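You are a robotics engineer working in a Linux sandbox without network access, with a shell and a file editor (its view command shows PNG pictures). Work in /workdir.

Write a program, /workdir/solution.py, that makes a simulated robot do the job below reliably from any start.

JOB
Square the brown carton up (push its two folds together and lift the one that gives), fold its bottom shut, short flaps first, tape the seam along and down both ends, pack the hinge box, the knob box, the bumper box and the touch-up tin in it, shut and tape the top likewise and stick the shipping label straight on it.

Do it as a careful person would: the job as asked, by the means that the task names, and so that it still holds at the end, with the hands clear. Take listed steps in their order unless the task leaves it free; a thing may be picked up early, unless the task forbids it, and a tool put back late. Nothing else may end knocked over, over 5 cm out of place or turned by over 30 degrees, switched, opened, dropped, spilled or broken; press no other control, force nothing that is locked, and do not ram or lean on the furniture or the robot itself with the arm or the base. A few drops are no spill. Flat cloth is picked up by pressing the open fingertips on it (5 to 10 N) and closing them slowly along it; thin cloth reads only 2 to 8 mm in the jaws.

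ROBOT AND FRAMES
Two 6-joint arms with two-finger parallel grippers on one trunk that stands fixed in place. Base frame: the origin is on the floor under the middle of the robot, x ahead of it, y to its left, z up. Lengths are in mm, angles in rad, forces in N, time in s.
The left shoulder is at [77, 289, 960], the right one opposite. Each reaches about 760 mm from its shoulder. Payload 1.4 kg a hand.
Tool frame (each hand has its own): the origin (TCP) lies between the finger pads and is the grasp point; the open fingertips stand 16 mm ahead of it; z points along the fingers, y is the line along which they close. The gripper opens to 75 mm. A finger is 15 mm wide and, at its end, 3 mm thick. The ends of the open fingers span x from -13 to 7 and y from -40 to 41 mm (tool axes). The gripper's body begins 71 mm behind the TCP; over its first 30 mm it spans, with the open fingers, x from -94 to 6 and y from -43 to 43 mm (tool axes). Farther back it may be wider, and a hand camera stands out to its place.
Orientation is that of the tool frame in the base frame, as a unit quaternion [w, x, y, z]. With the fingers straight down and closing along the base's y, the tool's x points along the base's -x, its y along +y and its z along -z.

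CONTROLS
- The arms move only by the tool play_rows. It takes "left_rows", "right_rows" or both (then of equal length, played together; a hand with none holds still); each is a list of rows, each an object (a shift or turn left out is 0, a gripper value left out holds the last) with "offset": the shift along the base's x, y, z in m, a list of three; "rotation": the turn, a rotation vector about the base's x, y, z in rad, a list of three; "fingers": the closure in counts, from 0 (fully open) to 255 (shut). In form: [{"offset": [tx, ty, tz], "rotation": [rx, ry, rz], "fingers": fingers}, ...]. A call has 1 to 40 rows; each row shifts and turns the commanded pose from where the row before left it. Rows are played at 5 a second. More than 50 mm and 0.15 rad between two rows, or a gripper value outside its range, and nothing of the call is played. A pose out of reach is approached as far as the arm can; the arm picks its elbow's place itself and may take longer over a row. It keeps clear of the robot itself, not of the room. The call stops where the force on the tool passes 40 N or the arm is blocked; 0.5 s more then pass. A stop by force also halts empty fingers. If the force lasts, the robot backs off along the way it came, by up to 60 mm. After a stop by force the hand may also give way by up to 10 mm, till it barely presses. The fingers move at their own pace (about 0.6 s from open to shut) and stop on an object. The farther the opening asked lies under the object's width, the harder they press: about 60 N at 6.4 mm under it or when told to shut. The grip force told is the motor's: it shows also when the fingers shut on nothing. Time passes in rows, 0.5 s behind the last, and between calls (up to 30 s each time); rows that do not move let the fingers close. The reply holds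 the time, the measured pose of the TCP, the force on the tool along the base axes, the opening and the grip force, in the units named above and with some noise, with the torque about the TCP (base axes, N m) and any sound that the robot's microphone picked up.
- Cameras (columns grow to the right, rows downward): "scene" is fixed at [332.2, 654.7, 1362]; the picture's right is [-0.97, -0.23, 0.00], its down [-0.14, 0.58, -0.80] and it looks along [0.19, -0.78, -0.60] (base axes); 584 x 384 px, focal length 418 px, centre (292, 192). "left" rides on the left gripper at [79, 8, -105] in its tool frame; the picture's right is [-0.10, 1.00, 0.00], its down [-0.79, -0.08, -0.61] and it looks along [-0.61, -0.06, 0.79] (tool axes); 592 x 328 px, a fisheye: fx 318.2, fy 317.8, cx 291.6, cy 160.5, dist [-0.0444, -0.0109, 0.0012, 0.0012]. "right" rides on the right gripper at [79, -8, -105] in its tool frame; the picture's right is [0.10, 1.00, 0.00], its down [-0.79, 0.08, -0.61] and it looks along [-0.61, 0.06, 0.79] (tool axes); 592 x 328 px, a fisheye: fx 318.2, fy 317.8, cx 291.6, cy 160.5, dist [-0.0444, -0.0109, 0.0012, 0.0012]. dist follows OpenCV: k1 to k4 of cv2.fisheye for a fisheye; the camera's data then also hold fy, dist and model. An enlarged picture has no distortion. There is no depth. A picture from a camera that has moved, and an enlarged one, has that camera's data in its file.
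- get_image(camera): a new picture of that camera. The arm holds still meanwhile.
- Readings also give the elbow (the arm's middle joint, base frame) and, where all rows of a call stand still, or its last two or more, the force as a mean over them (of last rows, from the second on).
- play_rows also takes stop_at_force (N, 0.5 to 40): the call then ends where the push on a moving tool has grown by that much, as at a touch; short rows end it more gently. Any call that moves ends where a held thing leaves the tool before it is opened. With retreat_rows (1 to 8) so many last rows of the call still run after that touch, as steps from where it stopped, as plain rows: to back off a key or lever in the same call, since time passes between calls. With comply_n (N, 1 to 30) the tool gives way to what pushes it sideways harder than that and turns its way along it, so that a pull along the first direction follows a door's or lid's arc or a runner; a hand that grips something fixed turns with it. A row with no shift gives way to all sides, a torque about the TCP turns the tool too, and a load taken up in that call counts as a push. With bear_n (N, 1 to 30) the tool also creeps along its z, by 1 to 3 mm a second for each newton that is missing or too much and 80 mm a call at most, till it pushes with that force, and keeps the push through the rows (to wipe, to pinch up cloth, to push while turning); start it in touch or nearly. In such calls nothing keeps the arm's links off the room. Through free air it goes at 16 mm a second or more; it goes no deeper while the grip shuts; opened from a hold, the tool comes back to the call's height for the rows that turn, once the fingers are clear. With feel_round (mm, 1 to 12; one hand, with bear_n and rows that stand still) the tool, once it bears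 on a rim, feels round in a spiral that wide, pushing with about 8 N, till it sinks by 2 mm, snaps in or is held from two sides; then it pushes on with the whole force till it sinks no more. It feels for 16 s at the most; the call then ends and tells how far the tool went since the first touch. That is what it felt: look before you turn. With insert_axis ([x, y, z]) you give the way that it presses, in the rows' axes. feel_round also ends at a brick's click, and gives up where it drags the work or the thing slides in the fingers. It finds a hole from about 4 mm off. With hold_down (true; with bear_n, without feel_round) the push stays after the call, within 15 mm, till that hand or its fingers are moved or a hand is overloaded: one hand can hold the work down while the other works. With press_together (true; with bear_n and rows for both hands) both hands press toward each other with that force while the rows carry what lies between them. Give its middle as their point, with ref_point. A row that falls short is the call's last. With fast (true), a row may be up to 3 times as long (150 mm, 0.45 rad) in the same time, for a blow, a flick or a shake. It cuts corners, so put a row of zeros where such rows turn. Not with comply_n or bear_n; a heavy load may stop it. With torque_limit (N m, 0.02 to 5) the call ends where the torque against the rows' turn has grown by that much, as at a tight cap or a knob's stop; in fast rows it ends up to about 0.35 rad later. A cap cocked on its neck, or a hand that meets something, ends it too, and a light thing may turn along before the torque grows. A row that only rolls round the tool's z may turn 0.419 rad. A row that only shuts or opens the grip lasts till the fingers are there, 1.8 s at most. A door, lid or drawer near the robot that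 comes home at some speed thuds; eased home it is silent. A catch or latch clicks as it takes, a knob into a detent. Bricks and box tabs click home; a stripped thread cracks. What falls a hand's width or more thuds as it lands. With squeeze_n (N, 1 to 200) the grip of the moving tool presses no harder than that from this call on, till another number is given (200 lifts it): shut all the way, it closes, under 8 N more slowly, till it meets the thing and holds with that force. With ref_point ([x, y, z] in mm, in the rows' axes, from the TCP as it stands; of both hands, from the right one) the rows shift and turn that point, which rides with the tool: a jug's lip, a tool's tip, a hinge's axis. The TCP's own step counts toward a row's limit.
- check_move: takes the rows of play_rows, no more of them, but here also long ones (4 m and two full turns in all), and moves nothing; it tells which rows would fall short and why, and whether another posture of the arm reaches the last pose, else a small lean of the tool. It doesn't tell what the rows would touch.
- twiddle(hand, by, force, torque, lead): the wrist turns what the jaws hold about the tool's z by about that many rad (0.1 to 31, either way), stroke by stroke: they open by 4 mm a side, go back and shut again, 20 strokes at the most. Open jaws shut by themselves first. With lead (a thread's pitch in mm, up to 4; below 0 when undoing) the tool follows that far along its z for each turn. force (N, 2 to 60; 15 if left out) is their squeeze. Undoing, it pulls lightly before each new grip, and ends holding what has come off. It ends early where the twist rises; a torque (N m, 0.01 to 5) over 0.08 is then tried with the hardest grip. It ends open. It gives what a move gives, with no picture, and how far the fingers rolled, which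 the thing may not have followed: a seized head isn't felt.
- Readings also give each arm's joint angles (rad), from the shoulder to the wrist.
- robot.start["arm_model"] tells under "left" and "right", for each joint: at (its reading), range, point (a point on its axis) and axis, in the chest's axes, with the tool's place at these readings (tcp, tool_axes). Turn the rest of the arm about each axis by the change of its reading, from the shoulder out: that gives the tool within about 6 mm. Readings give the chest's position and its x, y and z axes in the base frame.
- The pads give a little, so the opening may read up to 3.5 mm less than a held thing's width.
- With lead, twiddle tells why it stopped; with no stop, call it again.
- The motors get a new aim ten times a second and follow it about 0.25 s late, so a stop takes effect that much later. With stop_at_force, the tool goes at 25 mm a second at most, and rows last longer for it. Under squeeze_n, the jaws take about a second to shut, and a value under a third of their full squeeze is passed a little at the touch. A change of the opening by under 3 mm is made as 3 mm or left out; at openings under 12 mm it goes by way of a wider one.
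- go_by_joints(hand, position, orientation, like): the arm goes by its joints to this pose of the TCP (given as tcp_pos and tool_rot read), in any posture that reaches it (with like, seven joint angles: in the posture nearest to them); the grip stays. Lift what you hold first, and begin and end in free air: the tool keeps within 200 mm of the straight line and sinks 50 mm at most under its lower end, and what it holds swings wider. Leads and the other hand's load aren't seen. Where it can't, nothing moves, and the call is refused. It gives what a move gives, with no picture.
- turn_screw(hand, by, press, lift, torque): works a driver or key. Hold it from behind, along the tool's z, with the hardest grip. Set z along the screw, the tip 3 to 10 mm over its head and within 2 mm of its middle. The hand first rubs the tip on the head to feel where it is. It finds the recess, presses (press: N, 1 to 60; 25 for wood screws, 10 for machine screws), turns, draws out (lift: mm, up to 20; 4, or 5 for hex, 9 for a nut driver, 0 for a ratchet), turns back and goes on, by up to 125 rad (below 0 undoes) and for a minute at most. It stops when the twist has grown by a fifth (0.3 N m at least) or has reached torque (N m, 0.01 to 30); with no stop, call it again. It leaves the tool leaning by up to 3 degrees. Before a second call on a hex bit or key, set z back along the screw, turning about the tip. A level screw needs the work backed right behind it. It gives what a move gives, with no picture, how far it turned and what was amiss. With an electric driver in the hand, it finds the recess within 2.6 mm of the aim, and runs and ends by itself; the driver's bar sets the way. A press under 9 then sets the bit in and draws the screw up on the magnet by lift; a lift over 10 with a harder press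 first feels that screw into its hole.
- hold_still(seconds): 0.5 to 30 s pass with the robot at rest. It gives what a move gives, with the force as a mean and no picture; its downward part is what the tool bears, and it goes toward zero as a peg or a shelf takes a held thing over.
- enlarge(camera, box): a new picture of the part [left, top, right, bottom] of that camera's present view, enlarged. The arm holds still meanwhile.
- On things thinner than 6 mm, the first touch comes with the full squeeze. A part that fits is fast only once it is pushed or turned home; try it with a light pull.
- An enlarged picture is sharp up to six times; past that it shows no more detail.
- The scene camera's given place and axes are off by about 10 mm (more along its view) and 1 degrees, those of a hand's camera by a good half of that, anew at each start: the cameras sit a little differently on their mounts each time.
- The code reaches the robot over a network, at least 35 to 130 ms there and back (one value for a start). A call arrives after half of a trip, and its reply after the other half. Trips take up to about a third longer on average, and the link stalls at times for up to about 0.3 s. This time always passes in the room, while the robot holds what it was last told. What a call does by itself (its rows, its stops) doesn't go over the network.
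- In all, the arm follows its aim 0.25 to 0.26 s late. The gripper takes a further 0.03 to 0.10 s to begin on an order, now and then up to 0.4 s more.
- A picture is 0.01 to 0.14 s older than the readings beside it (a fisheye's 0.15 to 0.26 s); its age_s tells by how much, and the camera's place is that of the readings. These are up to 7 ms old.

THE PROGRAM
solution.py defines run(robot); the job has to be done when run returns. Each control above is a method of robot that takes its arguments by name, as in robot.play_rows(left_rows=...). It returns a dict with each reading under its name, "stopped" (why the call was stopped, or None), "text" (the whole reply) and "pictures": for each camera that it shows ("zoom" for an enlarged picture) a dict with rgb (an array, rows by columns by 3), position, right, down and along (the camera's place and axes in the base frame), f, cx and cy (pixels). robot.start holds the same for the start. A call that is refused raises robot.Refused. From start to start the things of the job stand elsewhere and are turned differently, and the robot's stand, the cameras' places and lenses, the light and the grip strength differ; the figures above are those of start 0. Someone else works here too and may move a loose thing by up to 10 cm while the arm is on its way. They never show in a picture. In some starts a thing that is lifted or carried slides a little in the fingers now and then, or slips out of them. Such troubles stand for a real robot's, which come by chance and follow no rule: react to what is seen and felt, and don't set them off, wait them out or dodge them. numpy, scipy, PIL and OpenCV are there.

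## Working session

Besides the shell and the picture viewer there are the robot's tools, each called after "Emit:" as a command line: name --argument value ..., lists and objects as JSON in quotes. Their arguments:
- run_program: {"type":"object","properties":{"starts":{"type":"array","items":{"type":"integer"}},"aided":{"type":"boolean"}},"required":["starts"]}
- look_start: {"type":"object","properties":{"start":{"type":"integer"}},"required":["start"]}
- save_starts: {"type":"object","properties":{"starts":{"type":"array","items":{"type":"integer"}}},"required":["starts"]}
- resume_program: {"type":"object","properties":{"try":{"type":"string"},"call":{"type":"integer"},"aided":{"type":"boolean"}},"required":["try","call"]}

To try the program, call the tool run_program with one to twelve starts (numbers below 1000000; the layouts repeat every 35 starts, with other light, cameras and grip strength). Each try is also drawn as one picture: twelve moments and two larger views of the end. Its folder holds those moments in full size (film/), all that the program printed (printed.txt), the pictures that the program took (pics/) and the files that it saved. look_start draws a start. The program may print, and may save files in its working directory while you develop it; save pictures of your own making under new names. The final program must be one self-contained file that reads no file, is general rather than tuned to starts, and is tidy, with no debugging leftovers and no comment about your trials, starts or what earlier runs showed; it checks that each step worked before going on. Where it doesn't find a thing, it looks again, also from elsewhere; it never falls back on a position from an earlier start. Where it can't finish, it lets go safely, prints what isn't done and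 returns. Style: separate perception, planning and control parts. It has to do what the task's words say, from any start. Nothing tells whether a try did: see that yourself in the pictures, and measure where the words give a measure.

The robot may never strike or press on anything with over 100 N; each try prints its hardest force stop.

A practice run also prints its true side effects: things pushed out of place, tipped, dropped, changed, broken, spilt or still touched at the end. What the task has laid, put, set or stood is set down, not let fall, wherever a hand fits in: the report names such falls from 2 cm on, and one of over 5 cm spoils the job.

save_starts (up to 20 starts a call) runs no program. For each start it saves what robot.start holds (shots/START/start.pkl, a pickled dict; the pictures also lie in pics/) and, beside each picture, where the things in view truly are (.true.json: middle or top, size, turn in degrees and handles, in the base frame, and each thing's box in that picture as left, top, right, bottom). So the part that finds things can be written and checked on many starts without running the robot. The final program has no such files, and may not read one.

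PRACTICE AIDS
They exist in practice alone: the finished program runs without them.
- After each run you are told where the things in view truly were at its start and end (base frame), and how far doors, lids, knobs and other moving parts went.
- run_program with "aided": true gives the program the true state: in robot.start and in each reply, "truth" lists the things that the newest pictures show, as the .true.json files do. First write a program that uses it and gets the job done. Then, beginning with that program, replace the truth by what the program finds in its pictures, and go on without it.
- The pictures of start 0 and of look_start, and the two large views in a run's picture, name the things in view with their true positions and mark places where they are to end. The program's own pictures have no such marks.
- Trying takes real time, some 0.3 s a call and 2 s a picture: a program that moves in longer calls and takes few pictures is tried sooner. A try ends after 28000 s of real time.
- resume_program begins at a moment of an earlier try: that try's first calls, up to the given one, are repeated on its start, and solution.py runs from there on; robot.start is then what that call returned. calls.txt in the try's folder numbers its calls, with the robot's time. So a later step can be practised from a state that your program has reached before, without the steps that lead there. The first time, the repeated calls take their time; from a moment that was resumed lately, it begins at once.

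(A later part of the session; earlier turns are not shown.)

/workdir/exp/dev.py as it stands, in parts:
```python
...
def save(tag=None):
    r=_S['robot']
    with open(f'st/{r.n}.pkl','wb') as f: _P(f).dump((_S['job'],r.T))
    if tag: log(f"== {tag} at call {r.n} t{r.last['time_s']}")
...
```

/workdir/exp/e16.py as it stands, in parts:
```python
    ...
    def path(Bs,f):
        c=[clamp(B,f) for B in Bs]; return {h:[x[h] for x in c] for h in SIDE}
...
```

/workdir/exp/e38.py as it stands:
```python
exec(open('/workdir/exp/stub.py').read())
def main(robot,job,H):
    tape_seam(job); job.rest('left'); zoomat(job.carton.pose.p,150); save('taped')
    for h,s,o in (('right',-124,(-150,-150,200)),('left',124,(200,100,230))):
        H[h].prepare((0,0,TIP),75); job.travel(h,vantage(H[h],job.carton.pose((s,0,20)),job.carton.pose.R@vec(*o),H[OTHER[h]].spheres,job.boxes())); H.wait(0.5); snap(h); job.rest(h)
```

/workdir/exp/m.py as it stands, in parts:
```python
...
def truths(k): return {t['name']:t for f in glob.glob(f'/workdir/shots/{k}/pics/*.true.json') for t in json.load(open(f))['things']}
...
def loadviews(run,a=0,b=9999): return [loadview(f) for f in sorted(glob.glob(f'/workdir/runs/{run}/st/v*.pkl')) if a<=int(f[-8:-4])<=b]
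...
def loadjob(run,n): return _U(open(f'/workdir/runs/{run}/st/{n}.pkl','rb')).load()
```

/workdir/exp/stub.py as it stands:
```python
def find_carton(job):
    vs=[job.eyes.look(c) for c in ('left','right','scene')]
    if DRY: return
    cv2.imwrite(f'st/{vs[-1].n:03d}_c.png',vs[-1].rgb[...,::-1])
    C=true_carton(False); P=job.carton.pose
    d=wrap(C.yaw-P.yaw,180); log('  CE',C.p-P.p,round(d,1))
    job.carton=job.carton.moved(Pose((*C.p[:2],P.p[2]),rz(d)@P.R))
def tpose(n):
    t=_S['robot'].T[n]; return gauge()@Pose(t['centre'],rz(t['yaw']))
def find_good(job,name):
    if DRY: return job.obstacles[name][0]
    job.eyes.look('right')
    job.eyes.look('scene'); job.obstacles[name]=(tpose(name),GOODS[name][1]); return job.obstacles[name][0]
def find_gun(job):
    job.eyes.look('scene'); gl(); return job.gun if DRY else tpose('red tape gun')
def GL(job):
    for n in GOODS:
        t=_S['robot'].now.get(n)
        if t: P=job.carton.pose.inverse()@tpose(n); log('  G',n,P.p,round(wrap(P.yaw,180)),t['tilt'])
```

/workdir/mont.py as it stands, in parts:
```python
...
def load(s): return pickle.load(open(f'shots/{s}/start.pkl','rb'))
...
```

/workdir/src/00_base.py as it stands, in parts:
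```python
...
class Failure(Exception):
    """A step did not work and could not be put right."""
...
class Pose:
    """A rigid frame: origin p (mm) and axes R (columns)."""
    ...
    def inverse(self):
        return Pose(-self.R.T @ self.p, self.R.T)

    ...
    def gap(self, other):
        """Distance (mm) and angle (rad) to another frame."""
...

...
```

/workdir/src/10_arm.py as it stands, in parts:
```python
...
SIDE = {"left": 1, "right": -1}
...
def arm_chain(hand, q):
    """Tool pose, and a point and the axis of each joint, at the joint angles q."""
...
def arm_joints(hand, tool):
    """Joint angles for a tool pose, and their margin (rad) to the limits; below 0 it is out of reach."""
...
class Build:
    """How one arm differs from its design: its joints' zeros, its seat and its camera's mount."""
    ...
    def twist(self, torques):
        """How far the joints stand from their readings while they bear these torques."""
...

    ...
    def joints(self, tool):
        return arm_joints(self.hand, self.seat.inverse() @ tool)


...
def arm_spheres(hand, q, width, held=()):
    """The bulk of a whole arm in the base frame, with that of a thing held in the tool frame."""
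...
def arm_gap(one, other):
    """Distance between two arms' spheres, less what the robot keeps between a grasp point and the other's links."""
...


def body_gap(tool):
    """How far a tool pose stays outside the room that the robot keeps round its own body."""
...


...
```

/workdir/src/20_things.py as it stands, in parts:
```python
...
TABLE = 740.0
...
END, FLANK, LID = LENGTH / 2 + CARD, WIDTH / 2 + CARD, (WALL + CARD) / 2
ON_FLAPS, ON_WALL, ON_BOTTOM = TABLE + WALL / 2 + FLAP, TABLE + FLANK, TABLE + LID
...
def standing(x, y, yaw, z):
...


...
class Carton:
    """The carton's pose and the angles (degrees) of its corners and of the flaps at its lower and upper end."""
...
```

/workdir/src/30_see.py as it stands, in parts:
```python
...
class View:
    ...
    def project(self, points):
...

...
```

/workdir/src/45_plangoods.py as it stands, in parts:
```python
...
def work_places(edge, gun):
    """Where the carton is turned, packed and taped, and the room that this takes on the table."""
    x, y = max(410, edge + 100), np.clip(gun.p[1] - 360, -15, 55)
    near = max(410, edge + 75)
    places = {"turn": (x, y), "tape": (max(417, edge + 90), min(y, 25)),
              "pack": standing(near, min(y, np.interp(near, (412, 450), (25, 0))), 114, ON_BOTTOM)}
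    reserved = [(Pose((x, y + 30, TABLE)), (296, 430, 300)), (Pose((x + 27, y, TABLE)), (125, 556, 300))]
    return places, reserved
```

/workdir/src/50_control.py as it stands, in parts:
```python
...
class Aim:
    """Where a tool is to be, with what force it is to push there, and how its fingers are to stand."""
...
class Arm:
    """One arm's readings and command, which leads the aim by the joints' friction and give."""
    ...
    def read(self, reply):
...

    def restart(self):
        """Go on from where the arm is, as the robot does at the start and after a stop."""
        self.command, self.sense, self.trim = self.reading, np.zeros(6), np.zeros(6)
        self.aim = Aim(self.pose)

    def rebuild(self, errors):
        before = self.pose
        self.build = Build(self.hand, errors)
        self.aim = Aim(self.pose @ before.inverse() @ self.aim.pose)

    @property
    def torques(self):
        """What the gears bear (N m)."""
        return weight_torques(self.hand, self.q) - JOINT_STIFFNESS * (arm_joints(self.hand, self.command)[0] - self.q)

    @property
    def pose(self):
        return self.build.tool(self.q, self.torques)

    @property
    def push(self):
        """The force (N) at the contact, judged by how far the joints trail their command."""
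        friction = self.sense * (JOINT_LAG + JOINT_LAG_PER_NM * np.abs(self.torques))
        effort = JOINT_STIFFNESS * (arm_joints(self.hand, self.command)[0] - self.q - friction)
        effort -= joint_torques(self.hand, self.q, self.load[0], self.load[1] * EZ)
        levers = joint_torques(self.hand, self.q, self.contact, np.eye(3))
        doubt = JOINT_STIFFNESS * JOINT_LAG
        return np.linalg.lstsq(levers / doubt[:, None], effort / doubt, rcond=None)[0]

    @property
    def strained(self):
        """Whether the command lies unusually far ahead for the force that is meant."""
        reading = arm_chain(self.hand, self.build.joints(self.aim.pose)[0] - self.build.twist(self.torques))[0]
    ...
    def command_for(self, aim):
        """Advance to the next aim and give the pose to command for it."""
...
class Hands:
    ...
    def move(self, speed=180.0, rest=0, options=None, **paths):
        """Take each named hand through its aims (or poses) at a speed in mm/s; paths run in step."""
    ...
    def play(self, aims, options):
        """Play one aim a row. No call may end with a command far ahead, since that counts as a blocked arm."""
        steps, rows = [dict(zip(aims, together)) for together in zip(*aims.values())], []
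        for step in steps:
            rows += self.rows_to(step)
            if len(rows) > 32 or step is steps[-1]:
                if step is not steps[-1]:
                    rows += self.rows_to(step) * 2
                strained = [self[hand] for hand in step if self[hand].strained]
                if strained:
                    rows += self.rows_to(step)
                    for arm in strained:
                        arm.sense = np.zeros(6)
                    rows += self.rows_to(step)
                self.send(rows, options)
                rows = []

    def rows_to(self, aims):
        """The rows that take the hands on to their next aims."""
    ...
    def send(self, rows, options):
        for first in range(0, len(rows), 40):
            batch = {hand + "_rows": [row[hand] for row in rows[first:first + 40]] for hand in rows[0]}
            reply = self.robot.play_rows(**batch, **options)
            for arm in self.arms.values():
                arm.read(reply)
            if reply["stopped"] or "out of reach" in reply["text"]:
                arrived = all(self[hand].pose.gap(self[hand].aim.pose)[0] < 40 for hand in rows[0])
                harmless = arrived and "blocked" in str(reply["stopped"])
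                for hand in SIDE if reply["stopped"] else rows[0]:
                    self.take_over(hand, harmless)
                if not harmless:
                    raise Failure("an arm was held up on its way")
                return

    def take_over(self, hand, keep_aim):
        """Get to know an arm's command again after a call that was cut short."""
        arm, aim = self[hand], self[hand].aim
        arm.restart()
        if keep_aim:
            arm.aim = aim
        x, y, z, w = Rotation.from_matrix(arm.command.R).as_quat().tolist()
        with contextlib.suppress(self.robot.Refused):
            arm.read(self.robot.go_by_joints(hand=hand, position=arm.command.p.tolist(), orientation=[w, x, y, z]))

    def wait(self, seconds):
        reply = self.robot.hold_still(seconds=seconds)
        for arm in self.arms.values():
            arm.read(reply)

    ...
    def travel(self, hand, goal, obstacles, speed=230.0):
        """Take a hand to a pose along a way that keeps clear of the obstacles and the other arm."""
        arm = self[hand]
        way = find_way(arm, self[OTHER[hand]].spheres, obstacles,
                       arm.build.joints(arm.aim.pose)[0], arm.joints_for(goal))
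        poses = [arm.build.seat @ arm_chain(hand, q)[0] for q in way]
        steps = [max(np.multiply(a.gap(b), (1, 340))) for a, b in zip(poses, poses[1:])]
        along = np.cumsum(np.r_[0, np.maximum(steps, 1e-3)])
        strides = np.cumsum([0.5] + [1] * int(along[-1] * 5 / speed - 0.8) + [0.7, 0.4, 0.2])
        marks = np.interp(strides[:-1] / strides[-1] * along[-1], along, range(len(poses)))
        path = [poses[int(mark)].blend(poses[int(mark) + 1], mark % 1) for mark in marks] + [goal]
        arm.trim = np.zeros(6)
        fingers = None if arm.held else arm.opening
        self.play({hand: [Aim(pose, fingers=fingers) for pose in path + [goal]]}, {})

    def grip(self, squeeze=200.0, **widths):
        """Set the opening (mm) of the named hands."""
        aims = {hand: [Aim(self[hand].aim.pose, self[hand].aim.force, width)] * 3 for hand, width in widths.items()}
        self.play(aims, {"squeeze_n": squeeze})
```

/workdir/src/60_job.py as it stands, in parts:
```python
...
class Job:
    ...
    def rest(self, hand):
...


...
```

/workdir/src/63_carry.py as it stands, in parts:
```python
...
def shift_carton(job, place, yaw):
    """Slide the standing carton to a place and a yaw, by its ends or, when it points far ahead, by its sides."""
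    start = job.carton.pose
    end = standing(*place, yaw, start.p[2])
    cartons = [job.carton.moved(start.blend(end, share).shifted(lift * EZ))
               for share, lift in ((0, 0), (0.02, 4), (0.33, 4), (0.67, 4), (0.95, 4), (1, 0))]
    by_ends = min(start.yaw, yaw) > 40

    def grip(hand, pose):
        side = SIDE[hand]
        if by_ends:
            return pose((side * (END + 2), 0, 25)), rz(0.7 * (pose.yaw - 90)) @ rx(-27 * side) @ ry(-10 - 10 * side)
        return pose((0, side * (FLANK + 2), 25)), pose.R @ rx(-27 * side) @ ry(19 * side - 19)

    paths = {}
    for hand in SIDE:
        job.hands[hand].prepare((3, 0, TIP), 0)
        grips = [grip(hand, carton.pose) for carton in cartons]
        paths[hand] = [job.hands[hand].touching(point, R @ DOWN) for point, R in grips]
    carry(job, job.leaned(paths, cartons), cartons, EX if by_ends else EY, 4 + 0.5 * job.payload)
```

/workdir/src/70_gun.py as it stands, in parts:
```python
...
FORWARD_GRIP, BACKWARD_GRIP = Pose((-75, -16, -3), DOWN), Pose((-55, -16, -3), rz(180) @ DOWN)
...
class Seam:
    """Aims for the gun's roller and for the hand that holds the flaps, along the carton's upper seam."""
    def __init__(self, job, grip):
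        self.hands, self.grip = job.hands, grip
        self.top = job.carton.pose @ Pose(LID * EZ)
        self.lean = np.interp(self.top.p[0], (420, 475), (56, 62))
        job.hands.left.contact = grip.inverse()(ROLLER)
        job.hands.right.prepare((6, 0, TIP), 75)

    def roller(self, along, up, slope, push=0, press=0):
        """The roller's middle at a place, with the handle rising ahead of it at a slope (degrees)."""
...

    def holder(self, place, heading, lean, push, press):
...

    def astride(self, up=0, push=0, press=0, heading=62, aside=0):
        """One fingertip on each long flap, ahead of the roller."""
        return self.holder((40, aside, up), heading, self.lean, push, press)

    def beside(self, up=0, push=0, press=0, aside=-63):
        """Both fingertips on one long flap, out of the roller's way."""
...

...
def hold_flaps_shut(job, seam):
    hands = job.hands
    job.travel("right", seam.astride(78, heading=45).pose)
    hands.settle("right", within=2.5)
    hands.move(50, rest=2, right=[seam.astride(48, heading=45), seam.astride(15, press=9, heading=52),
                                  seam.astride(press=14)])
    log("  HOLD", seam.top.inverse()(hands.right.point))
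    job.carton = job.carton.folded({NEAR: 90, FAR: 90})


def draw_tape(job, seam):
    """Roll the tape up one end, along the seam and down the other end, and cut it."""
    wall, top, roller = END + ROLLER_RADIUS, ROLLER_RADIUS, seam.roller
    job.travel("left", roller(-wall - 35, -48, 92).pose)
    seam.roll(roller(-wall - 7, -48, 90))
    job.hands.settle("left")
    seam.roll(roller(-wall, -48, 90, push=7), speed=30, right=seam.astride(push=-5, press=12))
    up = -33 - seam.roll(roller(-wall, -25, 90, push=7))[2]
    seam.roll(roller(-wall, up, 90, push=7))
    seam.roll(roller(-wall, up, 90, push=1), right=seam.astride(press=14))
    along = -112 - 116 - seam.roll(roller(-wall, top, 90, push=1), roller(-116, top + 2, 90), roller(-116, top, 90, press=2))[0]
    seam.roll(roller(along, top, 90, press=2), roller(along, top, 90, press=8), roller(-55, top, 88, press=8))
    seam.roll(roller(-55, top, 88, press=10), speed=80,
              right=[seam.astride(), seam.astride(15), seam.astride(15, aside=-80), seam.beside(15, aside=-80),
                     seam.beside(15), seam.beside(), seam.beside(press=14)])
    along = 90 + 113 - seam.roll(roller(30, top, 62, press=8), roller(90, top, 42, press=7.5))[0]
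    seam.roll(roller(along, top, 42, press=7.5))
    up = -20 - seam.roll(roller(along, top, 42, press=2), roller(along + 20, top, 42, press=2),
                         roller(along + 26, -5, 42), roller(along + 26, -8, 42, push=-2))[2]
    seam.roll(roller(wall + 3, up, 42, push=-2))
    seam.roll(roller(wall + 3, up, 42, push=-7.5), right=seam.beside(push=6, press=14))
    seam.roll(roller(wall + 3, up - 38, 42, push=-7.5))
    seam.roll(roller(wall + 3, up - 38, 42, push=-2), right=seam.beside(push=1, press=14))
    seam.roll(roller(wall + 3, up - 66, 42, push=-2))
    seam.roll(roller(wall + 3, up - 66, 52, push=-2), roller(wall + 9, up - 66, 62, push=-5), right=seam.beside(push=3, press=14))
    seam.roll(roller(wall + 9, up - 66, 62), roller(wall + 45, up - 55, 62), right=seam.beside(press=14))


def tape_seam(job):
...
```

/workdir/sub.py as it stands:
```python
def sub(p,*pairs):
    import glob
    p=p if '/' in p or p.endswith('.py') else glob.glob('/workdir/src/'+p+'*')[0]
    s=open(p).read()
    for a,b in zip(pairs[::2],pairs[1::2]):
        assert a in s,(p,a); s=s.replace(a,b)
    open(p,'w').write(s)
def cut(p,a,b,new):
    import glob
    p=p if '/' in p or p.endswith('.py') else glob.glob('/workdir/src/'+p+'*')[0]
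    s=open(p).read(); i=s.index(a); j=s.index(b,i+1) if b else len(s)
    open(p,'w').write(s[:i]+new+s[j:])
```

```bash
cd /workdir && ls runs/*/probe.pkl; cat > exp/c15.py <<'E'
exec(open('exp/m.py').read())
import re
from scipy.optimize import least_squares
np.set_printoptions(precision=0)
D=pickle.load(open(sorted(glob.glob('runs/04*/probe.pkl'))[-1],'rb')); B=[]
for Lp,LR,fp,fR,u,r in D:
    m=re.findall(r"rows? (\d+)[^:;(]*: the arm would meet the other",r)
    if m and int(m[0])>2: B.append((Pose(Lp,LR),Pose(fp-u*3*(int(m[0])-2.5),fR)))
def segs(h,p):
    t,P,_=arm_chain(h,arm_joints(h,p)[0]); return [np.linspace(a,b,25) for a,b in ((P[1],P[2]),(P[2],P[3]),(P[3],P[4]),(P[4],t.p))]
def dm(l,r): return np.array([[cdist(a,b).min() for b in segs('right',r)] for a in segs('left',l)])
M=np.array([dm(*b) for b in B]); print(len(B))
E=(M-np.array([100,85,85,70])).reshape(len(M),-1); k=E.argmin(1)
for j in np.unique(k): print(divmod(j,4),(k==j).sum(),np.percentile(M.reshape(len(M),-1)[k==j,j],[0,25,50,75,90,100]))
job,T=loadjob('063_start8',601); seam=Seam(job,BACKWARD_GRIP); a=job.hands.left
print(dm(a.command,job.hands.right.command)[3],a.command.p)
c=a.command_for(seam.roller(-135.7,5,90,push=1)); print(dm(c,job.hands.right.command)[3],dm(c,job.hands.right.reading)[3],c.p)
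E
python3 exp/c15.py; grep 'TEXT 602' runs/063_start8/log.txt
```

```text
runs/041_start8/probe.pkl
runs/042_start8/probe.pkl
runs/055_start8/probe.pkl
15
(np.int64(3), np.int64(1)) 7 [ 52.  61.  72.  79. 106. 146.]
(np.int64(3), np.int64(2)) 8 [ 54.  71.  72.  81.  97. 113.]
[125.  99. 201. 258.] [ 266.  -78. 1111.]
[123. 106. 217. 277.] [134. 102. 194. 254.] [ 266.  -76. 1137.]
  TEXT 602 left hand out of reach, approached as far as the arm can: row 1 (row 1: the arm would meet the other arm; short by 10.0 mm and 0.017 rad)
```

```bash
cd /workdir && cat >> exp/c15.py <<'E'
def ag(l,r,wl=22,wr=75):
    A,B=arm_spheres('left',arm_joints('left',l)[0],wl),arm_spheres('right',arm_joints('right',r)[0],wr); return arm_gap(A,B)
job,T=loadjob('063_start8',601); seam=Seam(job,BACKWARD_GRIP); a=job.hands.left; r=job.hands.right
print(ag(a.command,r.command),ag(a.command,r.reading),seam.top.inverse()(a.aim.pose(a.contact)))
for h in (5,12):
    c=a.command_for(seam.roller(-135.7,h,90,push=1)); print(ag(c,r.command),ag(c,r.reading))
D=pickle.load(open('runs/041_start8/probe.pkl','rb')); print(len(D),len(D[0]))
print(np.array(sorted(ag(*b) for b in B)))
E
python3 exp/c15.py | tail -5; cat exp/c9.py | head -30
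```

```text
14.756377778415413 20.5292305516587 [-136.    0.   -3.]
15.357837104130951 14.978837325767344
15.557506750939794 14.763609953067956
260 6
[-35. -31. -18. -12. -10.  -8.  -7.  -6.  -6.  -6.  -2.   7.   8.  10.  28.]
exec(open('exp/m.py').read())
b=Build('right')
rows=[]
for k in range(35):
    T=truths(k)
    for n,(c,size) in GOODS.items():
        t=T[n]; p=vec(*t['centre'][:2],740+size[2]-8); best=None
        for yaw in ([t['yaw'],t['yaw']+180] if 'box' in n else range(0,360,30)):
            for ly in range(-60,61,5):
                for lx in range(-40,41,5):
                    cost=abs(ly)+2.5*abs(lx)
                    if best and cost>=best[0]: continue
                    R=rz(yaw)@rx(lx)@ry(ly)@DOWN
                    if min(b.joints(Pose(p+(0,0,u),R))[1] for u in (0,40))>0.1: best=(cost,ly,lx)
        d=np.hypot(p[0]-60,p[1]+300)
        if not best or best[0]>0: rows.append((round(d),k,n,p[:2],round(wrap(t['yaw']-np.degrees(np.arctan2(p[1]+300,p[0]-60)),180)),best))
for r in sorted(rows,key=lambda r:r[0]): print(*r)
```

```bash
cd /workdir && cat > exp/c16.py <<'E'
exec(open('exp/m.py').read())
job,T=loadjob('063_start8',591); H=job.hands
for a in H.arms.values(): a.build=Build(a.hand); a.trim*=0
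Arm.joints_for=lambda s,p: s.build.joints(p)[0]
def test(x,y,az,z,s,hd,lean):
    job.carton=Carton(standing(x,y,az,z)); S=Seam(job,BACKWARD_GRIP); W=END+12; r=S.roller
    A=lambda p,f:S.holder((s,0,0),hd,lean,p,f); Bs=lambda p:S.beside(push=p,press=14)
    st=[(r(-W-35,-48,92),A(0,14)),(r(-W,-48,90,7),A(-5,12)),(r(-W,-25,90,7),A(-5,12)),(r(-W,-3,90,1),A(0,14)),(r(-W,12,90,1),A(0,14)),(r(-116,14,90),A(0,14)),(r(-55,12,88,0,8),A(0,14)),(r(-55,12,88,0,8),Bs(0)),(r(30,12,62,0,8),Bs(0)),(r(113,12,42,0,7),Bs(0)),(r(W+3,-50,42,-7),Bs(6)),(r(W+3,-78,42,-2),Bs(0)),(r(W+9,-78,62,-5),Bs(3))]
    g=[];m=[];b=[]
    for l,h in st:
        cl,cr=H.left.command_for(l),H.right.command_for(h)
        sp=lambda h,p,w:arm_spheres(h,arm_joints(h,p)[0],w,H[h].held)
        g.append(min(arm_gap(arm_spheres('left',arm_joints('left',cl)[0],22),sp('right',p,75)) for p in (cr,h.pose))); g[-1]=min(g[-1],arm_gap(sp('left',l.pose,22),sp('right',h.pose,75))+20)
        m.append((H.left.build.joints(l.pose)[1],H.right.build.joints(h.pose)[1])); b.append(body_gap(l.pose))
    m=np.array(m); return min(g[:7]),min(g[7:]),100*m[:7,0].min(),100*m[7:,0].min(),100*m[:7,1].min(),100*m[7:,1].min(),min(b)
np.set_printoptions(precision=0)
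if __name__=='__main__':
  for x,y in ((417,25),(417,-15),(465,25),(465,-15)):
    for az in (17,23,29,35):
      best=[]
      for s,hd,lean in itertools.product((40,70),(52,62,72),(56,66)):
        v=np.min([test(x,y,az,z,s,hd,lean) for z in (ON_BOTTOM,ON_FLAPS)],0); best.append((min(v[0],v[4]*3),s,hd,lean,v))
      b=max(best,key=lambda b:b[0]); print(x,y,az,best[2][4],b[1:4],b[4])
E
python3 exp/c16.py
```

```text
Traceback (most recent call last):
  File "/workdir/exp/c16.py", line 2, in <module>
    job,T=loadjob('063_start8',591); H=job.hands
          ~~~~~~~^^^^^^^^^^^^^^^^^^
  File "<string>", line 18, in loadjob
FileNotFoundError: [Errno 2] No such file or directory: '/workdir/runs/063_start8/st/591.pkl'
```

```bash
cd /workdir && sed -i "s/'063_start8',591/'063_start8',601/" exp/c16.py && python3 exp/c16.py
```

```text
417 25 17 [30. 36. 21.  5. 81. 72.  6.] (70, 72, 66) [55. 36. 21.  5. 57. 72.  6.]
417 25 23 [16. 36. 28. 23. 71. 67.  6.] (70, 72, 66) [41. 36. 28. 23. 50. 67.  6.]
417 25 29 [12. 36. 36. 42. 60. 56.  8.] (40, 72, 66) [31. 36. 36. 42. 44. 56.  8.]
417 25 35 [-2. 36. 43. 52. 48. 35. 11.] (40, 72, 66) [11. 36. 43. 52. 35. 35. 11.]
417 -15 17 [21. 36. 34.  3. 80. 68.  6.] (70, 72, 66) [47. 36. 34.  3. 52. 68.  6.]
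417 -15 23 [11. 36. 42. 22. 73. 65.  6.] (70, 72, 66) [35. 36. 42. 22. 46. 65.  6.]
417 -15 29 [ 4. 36. 47. 41. 67. 45.  8.] (40, 72, 66) [21. 36. 47. 41. 41. 45.  8.]
417 -15 35 [-12.  36.  48.  57.  55.  24.  11.] (40, 62, 66) [ 1. 36. 48. 57. 45. 24. 11.]
465 25 17 [ 30.  36.  31. -26.  54.  63.  35.] (70, 72, 66) [ 54.  36.  31. -26.  36.  63.  35.]
465 25 23 [14. 36. 37. -8. 44. 46. 36.] (40, 72, 66) [39. 36. 37. -8. 40. 46. 36.]
465 25 29 [ 1. 36. 45. 10. 32. 29. 39.] (40, 72, 66) [24. 36. 45. 10. 22. 29. 39.]
465 25 35 [-8. 36. 47. 30. 20. 10. 43.] (40, 62, 66) [ 7. 36. 47. 30. 36. 10. 43.]
465 -15 17 [ 19.  36.  43. -28.  62.  66.  35.] (40, 72, 66) [ 43.  36.  43. -28.  50.  66.  35.]
465 -15 23 [  6.  36.  46. -10.  51.  48.  36.] (40, 72, 66) [ 28.  36.  46. -10.  43.  48.  36.]
465 -15 29 [-6. 36. 47. 10. 39. 28. 39.] (40, 62, 66) [ 9. 36. 47. 10. 48. 28. 39.]
465 -15 35 [-20.  36.  50.  31.  25.   2.  43.] (40, 62, 66) [-6. 36. 50. 31. 39.  2. 43.]
```

```bash
cd /workdir && cat > exp/c17.py <<'E'
__name__='x'
exec(open('exp/c16.py').read())
for x,y,az in itertools.product((417,435),(25,45,65),(24,27)):
    print(x,y,az,*[np.min([test(x,y,az,z,*h) for z in (ON_BOTTOM,ON_FLAPS)],0) for h in ((50,68,62),(50,72,66))])
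E
python3 exp/c17.py
```

```text
417 25 24 [36. 36. 29. 26. 60. 67.  6.] [39. 36. 29. 26. 49. 67.  6.]
417 25 27 [27. 36. 34. 35. 56. 63.  7.] [34. 36. 34. 35. 46. 63.  7.]
417 45 24 [34. 36. 23. 26. 59. 68.  6.] [43. 36. 23. 26. 51. 68.  6.]
417 45 27 [27. 36. 27. 35. 53. 62.  7.] [36. 36. 27. 35. 48. 62.  7.]
417 65 24 [39. 36. 17. 25. 55. 68.  6.] [48. 36. 17. 25. 54. 68.  6.]
417 65 27 [32. 36. 21. 34. 48. 59.  7.] [40. 36. 21. 34. 46. 59.  7.]
435 25 24 [33. 36. 32. 14. 52. 62. 17.] [37. 36. 32. 14. 48. 62. 17.]
435 25 27 [23. 36. 36. 24. 45. 53. 18.] [30. 36. 36. 24. 41. 53. 18.]
435 45 24 [34. 36. 26. 14. 49. 60. 17.] [42. 36. 26. 14. 46. 60. 17.]
435 45 27 [27. 36. 30. 23. 42. 51. 18.] [34. 36. 30. 23. 39. 51. 18.]
435 65 24 [39. 36. 20. 14. 44. 57. 17.] [47. 36. 20. 14. 43. 57. 17.]
435 65 27 [31. 36. 24. 22. 38. 48. 18.] [39. 36. 24. 22. 35. 48. 18.]
```

```bash
cd /workdir
python3 - <<'E'
from sub import *
sub('70','''        self.lean = np.interp(self.top.p[0], (420, 475), (56, 62))
''','','heading=62, aside=0','heading=70, aside=0','(40, aside, up), heading, self.lean,','(45, aside, up), heading, 64,','press=9, heading=52','press=9, heading=56')
sub('45','"tape": (max(417, edge + 90), min(y, 25))','"tape": (max(417, edge + 58), 45)')
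sub('63','''    end = standing(*place, yaw, start.p[2])
''','''    lag = job.payload * (0.016 * (yaw - start.yaw) + 0.4 * np.sign(yaw - start.yaw))
    end = standing(*place, yaw + lag, start.p[2])
''')
sub('exp/e38.py','    tape_seam(job);','''    shift_carton(job,(417,45),25); job.rest('left'); find_carton(job); save('az25')
    tape_seam(job);''')
E
./mk e38 056_start8 560
```

```text
  LEAN [ -0.9 -10.   -4.9  -3.9  -2.3   0.1   2.2   3.5   3.3   4.3  -0.2   5.2] [1. 1. 1. 1. 1. 1. 1. 1. 1. 1. 1. 1.]
GAPS {} GUARD {}
dry ok, rows 525
```

Emit:
resume_program --try "056_start8" --call 560 --aided true

```text
start 8: the program ran to its end; ended at 1156 s after 78 calls; force stops 0; side effects: none; picture: runs/064_start8/film.png
truly, at the start (base frame, mm): brown carton middle [425.0, 155.0, 742.0], turned -90.0 degrees; hinge box middle [325.0, -199.0, 762.0], turned -158.0 degrees; brown carton inside top [380.0, 155.0, 828.0], turned -90.0 degrees; knob box middle [343.0, -383.0, 765.0], turned -12.0 degrees; bumper box middle [368.0, -297.0, 754.0], turned 104.0 degrees; touch-up tin middle [454.0, -314.0, 758.0], turned -143.0 degrees; shipping label middle [615.0, -260.0, 815.0], turned -90.0 degrees; brown carton front bottom flap middle [331.0, 155.0, 742.0], turned to 0.0 degrees (shut 90.0, open 0.0); brown carton left bottom flap middle [335.0, 190.0, 749.0], turned to 0.0 degrees (shut 90.0, open 0.0); brown carton back bottom flap middle [331.0, -15.0, 752.0], turned to 0.0 degrees (shut 90.0, open 0.0); brown carton left wall middle [425.0, 190.0, 749.0], turned to 2.0 degrees (shut 90.0, open 0.0); brown carton back wall middle [425.0, -15.0, 752.0], turned to 178.0 degrees (shut 90.0, open 0.0); brown carton front top flap middle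 [519.0, 155.0, 742.0], turned to 0.0 degrees (shut 90.0, open 0.0); brown carton left top flap middle [515.0, 190.0, 749.0], turned to 0.0 degrees (shut 90.0, open 0.0); brown carton back top flap middle [519.0, -15.0, 752.0], turned to 0.0 degrees (shut 90.0, open 0.0); red tape gun middle [444.0, 402.0, 769.0], turned 5.0 degrees
truly, at the end (base frame, mm): brown carton middle [468.0, -136.0, 792.0], turned -178.0 degrees; knob box middle [469.0, -108.0, 770.0], turned -178.0 degrees; shipping label middle [615.0, -260.0, 815.0], turned -90.0 degrees; brown carton front top flap middle [466.0, -102.0, 869.0], turned to 52.5 degrees (shut 90.0, open 0.0); red tape gun middle [382.0, 408.0, 769.0], turned -55.0 degrees; green profile block middle [370.0, -500.0, 761.0], turned -90.0 degrees; brown carton right top flap middle [389.0, -54.0, 837.0], turned to 93.2 degrees (shut 90.0, open 0.0); orange profile block middle [320.0, -558.0, 761.0], turned -90.0 degrees; brown carton right wall middle [346.0, -54.0, 792.0], turned to 92.1 degrees (shut 90.0, open 0.0); yellow profile block middle [490.0, -500.0, 761.0], turned -90.0 degrees; red profile block middle [430.0, -558.0, 761.0], turned -90.0 degrees; brown carton back top flap middle [468.0, 3.0, 869.0], turned to 53.5 degrees (shut 90.0, open 0.0)
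truly, parts that move: brown carton front bottom flap turns from 90 (shut) to 0 (open) degrees: 0 at the start, 0 to 90.2 on the way, 90 at the end; brown carton left bottom flap turns from 90 (shut) to 0 (open) degrees: 0 at the start, 0 to 89.9 on the way, 89.7 at the end; brown carton back bottom flap turns from 90 (shut) to 0 (open) degrees: 0 at the start, 0 to 90 on the way, 90 at the end; brown carton left wall turns from 90 (shut) to 0 (open) degrees: 2 at the start, 2 to 92.1 on the way, 92.1 at the end; brown carton back wall turns from 90 (shut) to 0 (open) degrees: 178 at the start, 87.9 to 178 on the way, 87.9 at the end; brown carton front top flap turns from 90 (shut) to 0 (open) degrees: 0 at the start, 0 to 90.4 on the way, 52.5 at the end; brown carton left top flap turns from 90 (shut) to 0 (open) degrees: 0 at the start, 0 to 162.7 on the way, 98.6 at the end; brown carton back top flap turns from 90 (shut) to 0 (open) degrees: 0 at the start, 0 to 90.5 on the way, 53.5 at the end
```

```bash
cd /workdir && W=130 ./last 'STOP|TEXT|==|ERR|  CE|Fail|  G |FOLD|HOLD|  R |MOVE' 2 0.9 | grep -v ': rip$'
```

```text
runs/064_start8/
  CE [-1.2 -0.4 -0.3] 0.6
== az25 at call 575 t1025.0
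  HOLD [47.2  2.4  2. ]
  R [-138.1    3.1  -49.9] [ 0.2 -2.2 -1.9] 45
  STOP 597 stopped in row 7 (right hand): the arm was blocked (hand on something outside); the commanded pose is now the measured 
  TEXT 597 stopped in row 7 (right hand): the arm was blocked (hand on something outside); the commanded pose is now the measured 
  R [-136.9   26.6  -71.7] [ 1.  -3.3 -5.2] 15
  R [-119.5    1.   -23.5] [4.7 1.8 1.8] 60
  R [-119.4    2.1   -8.8] [5.  0.6 0.9] 61
  STOP 602 stopped in row 7 (right hand): the arm was blocked (hand on something outside); the commanded pose is now the measured 
  TEXT 602 stopped in row 7 (right hand): the arm was blocked (hand on something outside); the commanded pose is now the measured 
  R [-129.2   26.4  -34.1] [ 1.  -3.  -4.8] 16
  R [-119.6   10.5   -3.2] [-0.4  1.8  0.6] 18
  R [-118.3   58.8  -55.7] [2.  1.5 0.7] 45
  R [-107.4   59.3  -57.1] [ 0.9  1.9 -0.4] 27
  R [106.7   3.  -28.9] [-0.6 -0.1  0.7] 20
  R [113.8   3.9 -31.3] [-0.8 -0.   0.4] 10
  R [119.1   4.6 -11.6] [-2.  -0.8  0.2] 6
  R [123.9   4.  -12.1] [-1.2 -0.4  0.9] 7
  R [79.5 19.9  4.4] [-2.6 -1.4  0.6] 7
  R [ 66.8  21.3 -37.5] [-0.8 -0.7  1.6] 24
  R [101.3   6.7 -49.2] [1.4 0.5 1.2] 34
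  R [107.6   4.6 -77. ] [0.6 0.4 0.6] 4
  R [ 77.5   9.5 -81.8] [-0.2  1.2  0.1] 38
  R [183.1   0.1 -67.9] [-0.4  0.4 -0.2] 12
== taped at call 630 t1137.9
```

View /workdir/v/a.png

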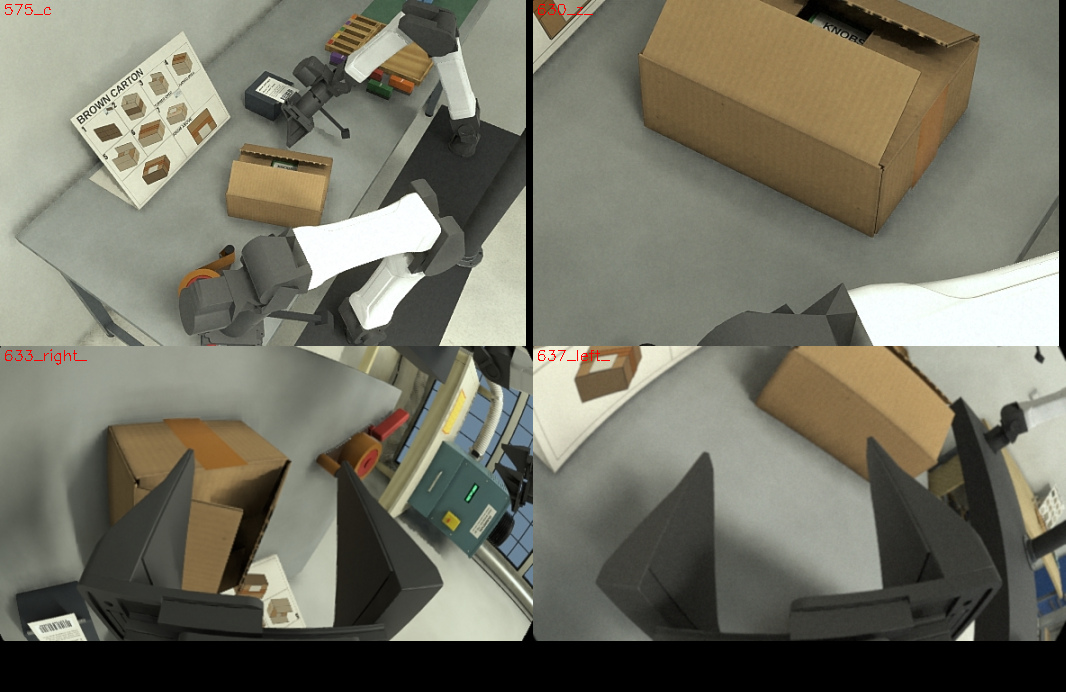

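```bash
cd /workdir && grep -E '^#(59[0-9]|60[0-9]) .* r ' runs/064_start8/log.txt | cut -c1-130; cat > exp/c15.py <<'E'
exec(open('exp/m.py').read())
np.set_printoptions(precision=3)
import os
for n in range(588,612):
  if os.path.exists(f'runs/064_start8/st/{n}.pkl'):
    job,T=loadjob('064_start8',n); a=job.hands.right; print(n,np.array(a.command.gap(a.reading)),arm_joints('right',a.command)[0]-a.q,a.force)
    if n in (595,596):
      seam=Seam(job,BACKWARD_GRIP); c=a.command_for(seam.astride(push=-5,press=12)); print('  next',np.array(c.gap(a.reading)),arm_joints('right',c)[0]-a.q)
E
python3 exp/c15.py
```

```text
#590 t1052.8 r aim [457.4  61.7 845.1] err [1.2 3.  2. ] [0.8 0.  0.2] P [ -0.1  -0.6 -14.6] w 75.1
#599 t1070.4 r aim [457.4  61.7 845.1] err [-8.4  7.8  6.2] [3.3 0.7 3. ] P [ 0.2 -0.3 -1.1] w 75.1
#604 t1078.3 r aim [457.4  61.7 845.1] err [-6.9 11.4  4.9] [ 3.4 -1.1  3.2] P [ 0.2 -0.7 -0.7] w 75.1
#607 t1088.5 r aim [421.2 -21.3 845.1] err [ 1.5 17.1  3.7] [ 2.7 -2.2  2.4] P [ -1.   -5.  -12.1] w 75.1
588 [27.357  0.062] [ 0.014 -0.03  -0.019 -0.02   0.026  0.02 ] [ 1.   0.2 -2.2]
589 [10.795  0.028] [ 0.011 -0.03   0.018 -0.019  0.022  0.015] [6.4 3.3 0.5]
590 [100.758   0.326] [ 0.003  0.083  0.062  0.155  0.142 -0.007] [-2.2  0.8 13.5]
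591 [100.718   0.324] [ 0.002  0.084  0.063  0.151  0.139 -0.006] [-2.1 -0.3 14. ]
592 [100.718   0.324] [ 0.002  0.084  0.063  0.151  0.139 -0.006] [-1.8  0.8 14.5]
594 [100.718   0.324] [ 0.002  0.084  0.063  0.151  0.139 -0.006] [-1.6 -0.1 14.3]
595 [100.718   0.324] [ 0.002  0.084  0.063  0.151  0.139 -0.006] [-2.2  0.5 13.8]
  next [110.824   0.388] [0.017 0.078 0.076 0.216 0.072 0.017]
596 [100.718   0.324] [ 0.002  0.084  0.063  0.151  0.139 -0.006] [-0.8 -0.3 13.1]
  next [110.824   0.388] [0.017 0.078 0.076 0.216 0.072 0.017]
599 [5.446 0.029] [ 0.002  0.001  0.001  0.02   0.023 -0.002] [-1.5 -0.2  2. ]
600 [15.048  0.065] [0.001 0.001 0.014 0.039 0.029 0.005] [-0.5  0.3  1.9]
601 [15.292  0.067] [0.001 0.002 0.014 0.04  0.029 0.006] [0.  0.9 1.6]
604 [5.201 0.025] [-0.002  0.001  0.     0.016  0.018 -0.001] [0.  0.2 2.2]
605 [6.344 0.03 ] [-0.002  0.001  0.002  0.017  0.022 -0.001] [0.2 0.8 2.6]
606 [7.131 0.032] [-0.002  0.003  0.     0.02   0.022 -0.002] [ 0.2 -0.2  1.2]
607 [92.41   0.325] [-0.008  0.083  0.066  0.11   0.175  0.019] [ 0.7  2.  14.8]
608 [89.46   0.296] [-0.006  0.082  0.064  0.108  0.173 -0.021] [ 1.4  2.6 18. ]
609 [89.46   0.296] [-0.006  0.082  0.064  0.108  0.173 -0.021] [ 1.2  2.9 16.1]
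610 [89.406  0.296] [-0.006  0.082  0.064  0.107  0.173 -0.02 ] [ 1.   3.  16.1]
611 [89.364  0.296] [-0.006  0.082  0.063  0.108  0.173 -0.02 ] [ 1.3  2.1 15.6]
```

```bash
cd /workdir && python3 - <<'E'
from sub import *
cut('50','''    @property
    def strained''','''    @property
    def point''','''    @property
    def lead(self):
        """How far (mm) the command lies from what will be read once the aim is reached."""
        q = self.build.joints(self.aim.pose)[0] - self.build.twist(self.torques)
        return self.command_for(self.aim).gap(arm_chain(self.hand, q)[0])[0]

    def slacken(self):
        """Take the command back where it lies unusually far ahead; tells whether it did."""
        if self.lead < np.clip(6 * np.linalg.norm(self.aim.force), 48, 90):
            return False
        self.sense = np.zeros(6)
        self.aim = Aim(self.aim.pose, self.aim.force * min(1, 100 / self.lead))
        return True

''')
cut('50','''                strained = [self''','''                self.send(rows, options)''','''                linger = self.rows_to(step)
                if any([self[hand].slacken() for hand in step]):
                    rows += linger + self.rows_to({hand: self[hand].aim for hand in step})
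''')
cut('50','''                arrived = all(''','    def wait','''                for hand in SIDE if reply["stopped"] else rows[0]:
                    self[hand].restart()
                    if not reply["stopped"]:
                        self.take_over(hand)
                    self[hand].lost = True
                raise Failure("an arm was held up on its way")

    def take_over(self, hand):
        """Get to know an arm's command again after a call that was cut short."""
        arm = self[hand]
        x, y, z, w = Rotation.from_matrix(arm.reading.R).as_quat().tolist()
        arm.restart()
        with contextlib.suppress(self.robot.Refused):
            arm.read(self.robot.go_by_joints(hand=hand, position=arm.reading.p.tolist(), orientation=[w, x, y, z]))

''')
sub('50','''        self.aim = Aim(self.pose)

''','''        self.aim, self.lost = Aim(self.pose), False

''','''for pose in path + [goal]]}, {})
''','''for pose in path + [goal]]}, {})
        if arm.lost and not arm.held:
            self.wait(0.5)
            self.take_over(hand)
            self.move(60, **{hand: goal})
''')
sub('70','heading=70, aside','heading=69, aside','heading, 64,','heading, 62,','push=-5, press=12','push=-3.5, press=11.5','seam.astride(press=14)','seam.astride(press=13.5)')
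sub('exp/e38.py',"    shift_carton(job,(417,45),25); job.rest('left'); find_carton(job); save('az25')\n","")
E
./mk e38 064_start8 575
```

```text
GAPS {} GUARD {}
dry ok, rows 438
```

Emit:
resume_program --try "064_start8" --call 575 --aided true

```text
start 8: the program ran to its end; ended at 1150 s after 57 calls; force stops 0; side effects: none; picture: runs/065_start8/film.png
truly, at the start (base frame, mm): brown carton middle [425.0, 155.0, 742.0], turned -90.0 degrees; hinge box middle [325.0, -199.0, 762.0], turned -158.0 degrees; brown carton inside top [380.0, 155.0, 828.0], turned -90.0 degrees; knob box middle [343.0, -383.0, 765.0], turned -12.0 degrees; bumper box middle [368.0, -297.0, 754.0], turned 104.0 degrees; touch-up tin middle [454.0, -314.0, 758.0], turned -143.0 degrees; shipping label middle [615.0, -260.0, 815.0], turned -90.0 degrees; brown carton front bottom flap middle [331.0, 155.0, 742.0], turned to 0.0 degrees (shut 90.0, open 0.0); brown carton left bottom flap middle [335.0, 190.0, 749.0], turned to 0.0 degrees (shut 90.0, open 0.0); brown carton back bottom flap middle [331.0, -15.0, 752.0], turned to 0.0 degrees (shut 90.0, open 0.0); brown carton left wall middle [425.0, 190.0, 749.0], turned to 2.0 degrees (shut 90.0, open 0.0); brown carton back wall middle [425.0, -15.0, 752.0], turned to 178.0 degrees (shut 90.0, open 0.0); brown carton front top flap middle [519.0, 155.0, 742.0], turned to 0.0 degrees (shut 90.0, open 0.0); brown carton left top flap middle [515.0, 190.0, 749.0], turned to 0.0 degrees (shut 90.0, open 0.0); brown carton back top flap middle [519.0, -15.0, 752.0], turned to 0.0 degrees (shut 90.0, open 0.0); red tape gun middle [444.0, 402.0, 769.0], turned 5.0 degrees
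truly, at the end (base frame, mm): brown carton middle [447.0, -46.0, 792.0], turned -159.0 degrees; shipping label middle [615.0, -260.0, 815.0], turned -90.0 degrees; red tape gun middle [383.0, 407.0, 769.0], turned -56.0 degrees; green profile block middle [370.0, -500.0, 761.0], turned -90.0 degrees; orange profile block middle [320.0, -558.0, 761.0], turned -90.0 degrees; brown carton right top flap middle [346.0, 6.0, 837.0], turned to 93.4 degrees (shut 90.0, open 0.0); yellow profile block middle [490.0, -500.0, 761.0], turned -90.0 degrees; red profile block middle [430.0, -558.0, 761.0], turned -90.0 degrees; brown carton front top flap middle [431.0, -6.0, 843.0], turned to 90.4 degrees (shut 90.0, open 0.0); brown carton right wall middle [305.0, -7.0, 792.0], turned to 92.0 degrees (shut 90.0, open 0.0)
truly, parts that move: brown carton front bottom flap turns from 90 (shut) to 0 (open) degrees: 0 at the start, 0 to 0 on the way, 0 at the end; brown carton left bottom flap turns from 90 (shut) to 0 (open) degrees: 0 at the start, 0 to 0 on the way, 0 at the end; brown carton back bottom flap turns from 90 (shut) to 0 (open) degrees: 0 at the start, 0 to 90 on the way, 90 at the end; brown carton left wall turns from 90 (shut) to 0 (open) degrees: 2 at the start, 2 to 92.1 on the way, 92 at the end; brown carton back wall turns from 90 (shut) to 0 (open) degrees: 178 at the start, 87.9 to 178 on the way, 88 at the end; brown carton front top flap turns from 90 (shut) to 0 (open) degrees: 0 at the start, 0 to 90.4 on the way, 90.4 at the end; brown carton left top flap turns from 90 (shut) to 0 (open) degrees: 0 at the start, 0 to 98.8 on the way, 98.7 at the end; brown carton back top flap turns from 90 (shut) to 0 (open) degrees: 0 at the start, 0 to 90.5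 on the way, 90.3 at the end
```

```bash
cd /workdir && W=130 ./last 'STOP|TEXT|==|ERR|  CE|Fail|  G |FOLD|HOLD|  R |MOVE' 3 0.8 | sed 's/TEXT [0-9]* heard//' | tr '\n' '|'
```

```text
runs/065_start8/|  HOLD [45.9  1.3  1.9]|  R [-137.6    2.2  -50.9] [-0.5  2.5  1.8] 46|  : rip|  R [-129.4    7.1  -53.9] [5.6 1.9 2.6] 69|  : snap, rip|  R [-129.6    2.9  -27.1] [5.6 2.9 2.9] 66|  : rip|  R [-129.6    2.7   -5.8] [ 6.2 -0.1  0.5] 65|  R [-128.     2.5   -5.2] [ 0.2 -0.1  0.3] 42|  R [-107.6   -2.    13.5] [-1.1  4.7  1.4] 9|  : rip, rip|  R [-60.9  -0.5  13. ] [ 1.  -1.2 -8.8] 26|  R [-61.   -1.6  13.7] [  1.1  -0.6 -10.4] 43|  : rip, rip, rip, rip|  R [91.1 -2.2  9.3] [ 0.5 -0.7 -6.6] 4|  : rip|  R [112.7  -4.    7.9] [ 0.5 -0.4 -6.9] 18|  R [141.8  -1.6  -9.8] [-2.4 -0.8  0.4] 11|  R [140.4  -1.2 -11. ] [-2.4 -0.8  0.3] 9|  : rip|  R [141.   -1.2 -11.5] [-7.6 -0.5 -0. ] 37|  : rip|  R [140.5   0.1 -50.8] [-8.  -0.7  0.3] 46|  : snap, rip|  R [138.6   1.1 -55.5] [-2.3 -0.9  1.2] 10|  R [138.8   1.  -83.2] [-2.3 -0.9  1.2] 11|  R [153.6  -5.  -58.1] [-5.  -1.  -4.8] 42|  R [185.3  -4.1 -63.4] [-0.3 -0.3 -0.4] 10|  : snap|== taped at call 624 t1131.1|
```

View /workdir/v/a.png

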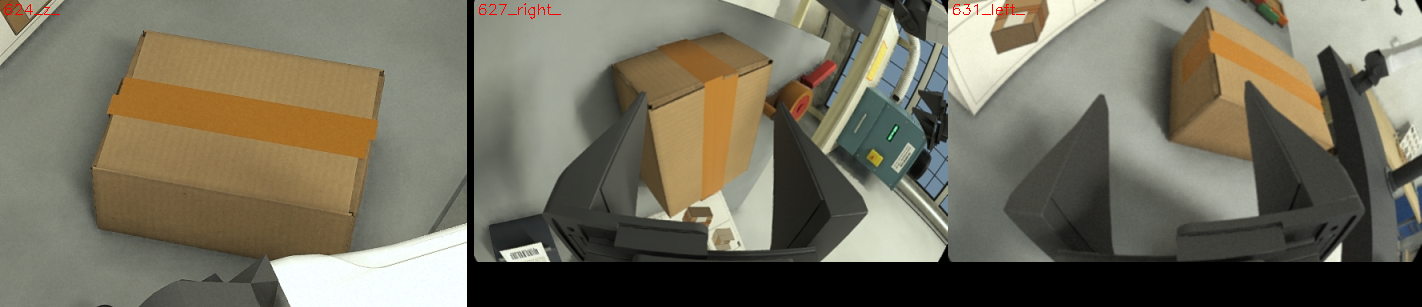

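```bash
cd /workdir
python3 - <<'E'
from sub import *
sub('70','-48, 9','-43, 9','up - 38','up - 34','up - 66','up - 62','up - 55','up - 51')
E
cat > exp/p1.py <<'E'
exec(open('exp/m.py').read())
G=np.dstack(np.meshgrid(np.arange(950,100,-2.),np.arange(750,-750,-2.),indexing='ij'))
def ortho(v,z=TABLE):
    P=np.column_stack([G.reshape(-1,2),np.full(G.size//2,z)]); px=v.project(P).reshape(*G.shape).astype(np.float32)
    im=cv2.remap(v.rgb,px,None,cv2.INTER_LINEAR).astype(np.float32); ok=cv2.remap(1-v.hidden,px,None,cv2.INTER_NEAREST)>0
    im[~ok]=np.nan; return im
def mosaic(vs,z=TABLE):
    import warnings; warnings.simplefilter('ignore')
    O=np.array([ortho(v,z) for v in vs]); return np.nan_to_num(np.nanmedian(O,0)).astype(np.uint8)[...,::-1].copy(),np.isfinite(O[...,0]).sum(0)
if __name__=='__main__':
    vs=loadviews('026_start8',0,56); m,c=mosaic(vs); cv2.imwrite('v/a.png',np.hstack([m,cv2.applyColorMap((np.minimum(c,8)*31).astype(np.uint8),cv2.COLORMAP_JET)]))
    print(len(vs),[k for k in range(35) if 'leaflet' in truths(k)])
E
python3 exp/p1.py
```

```text
19 []
```

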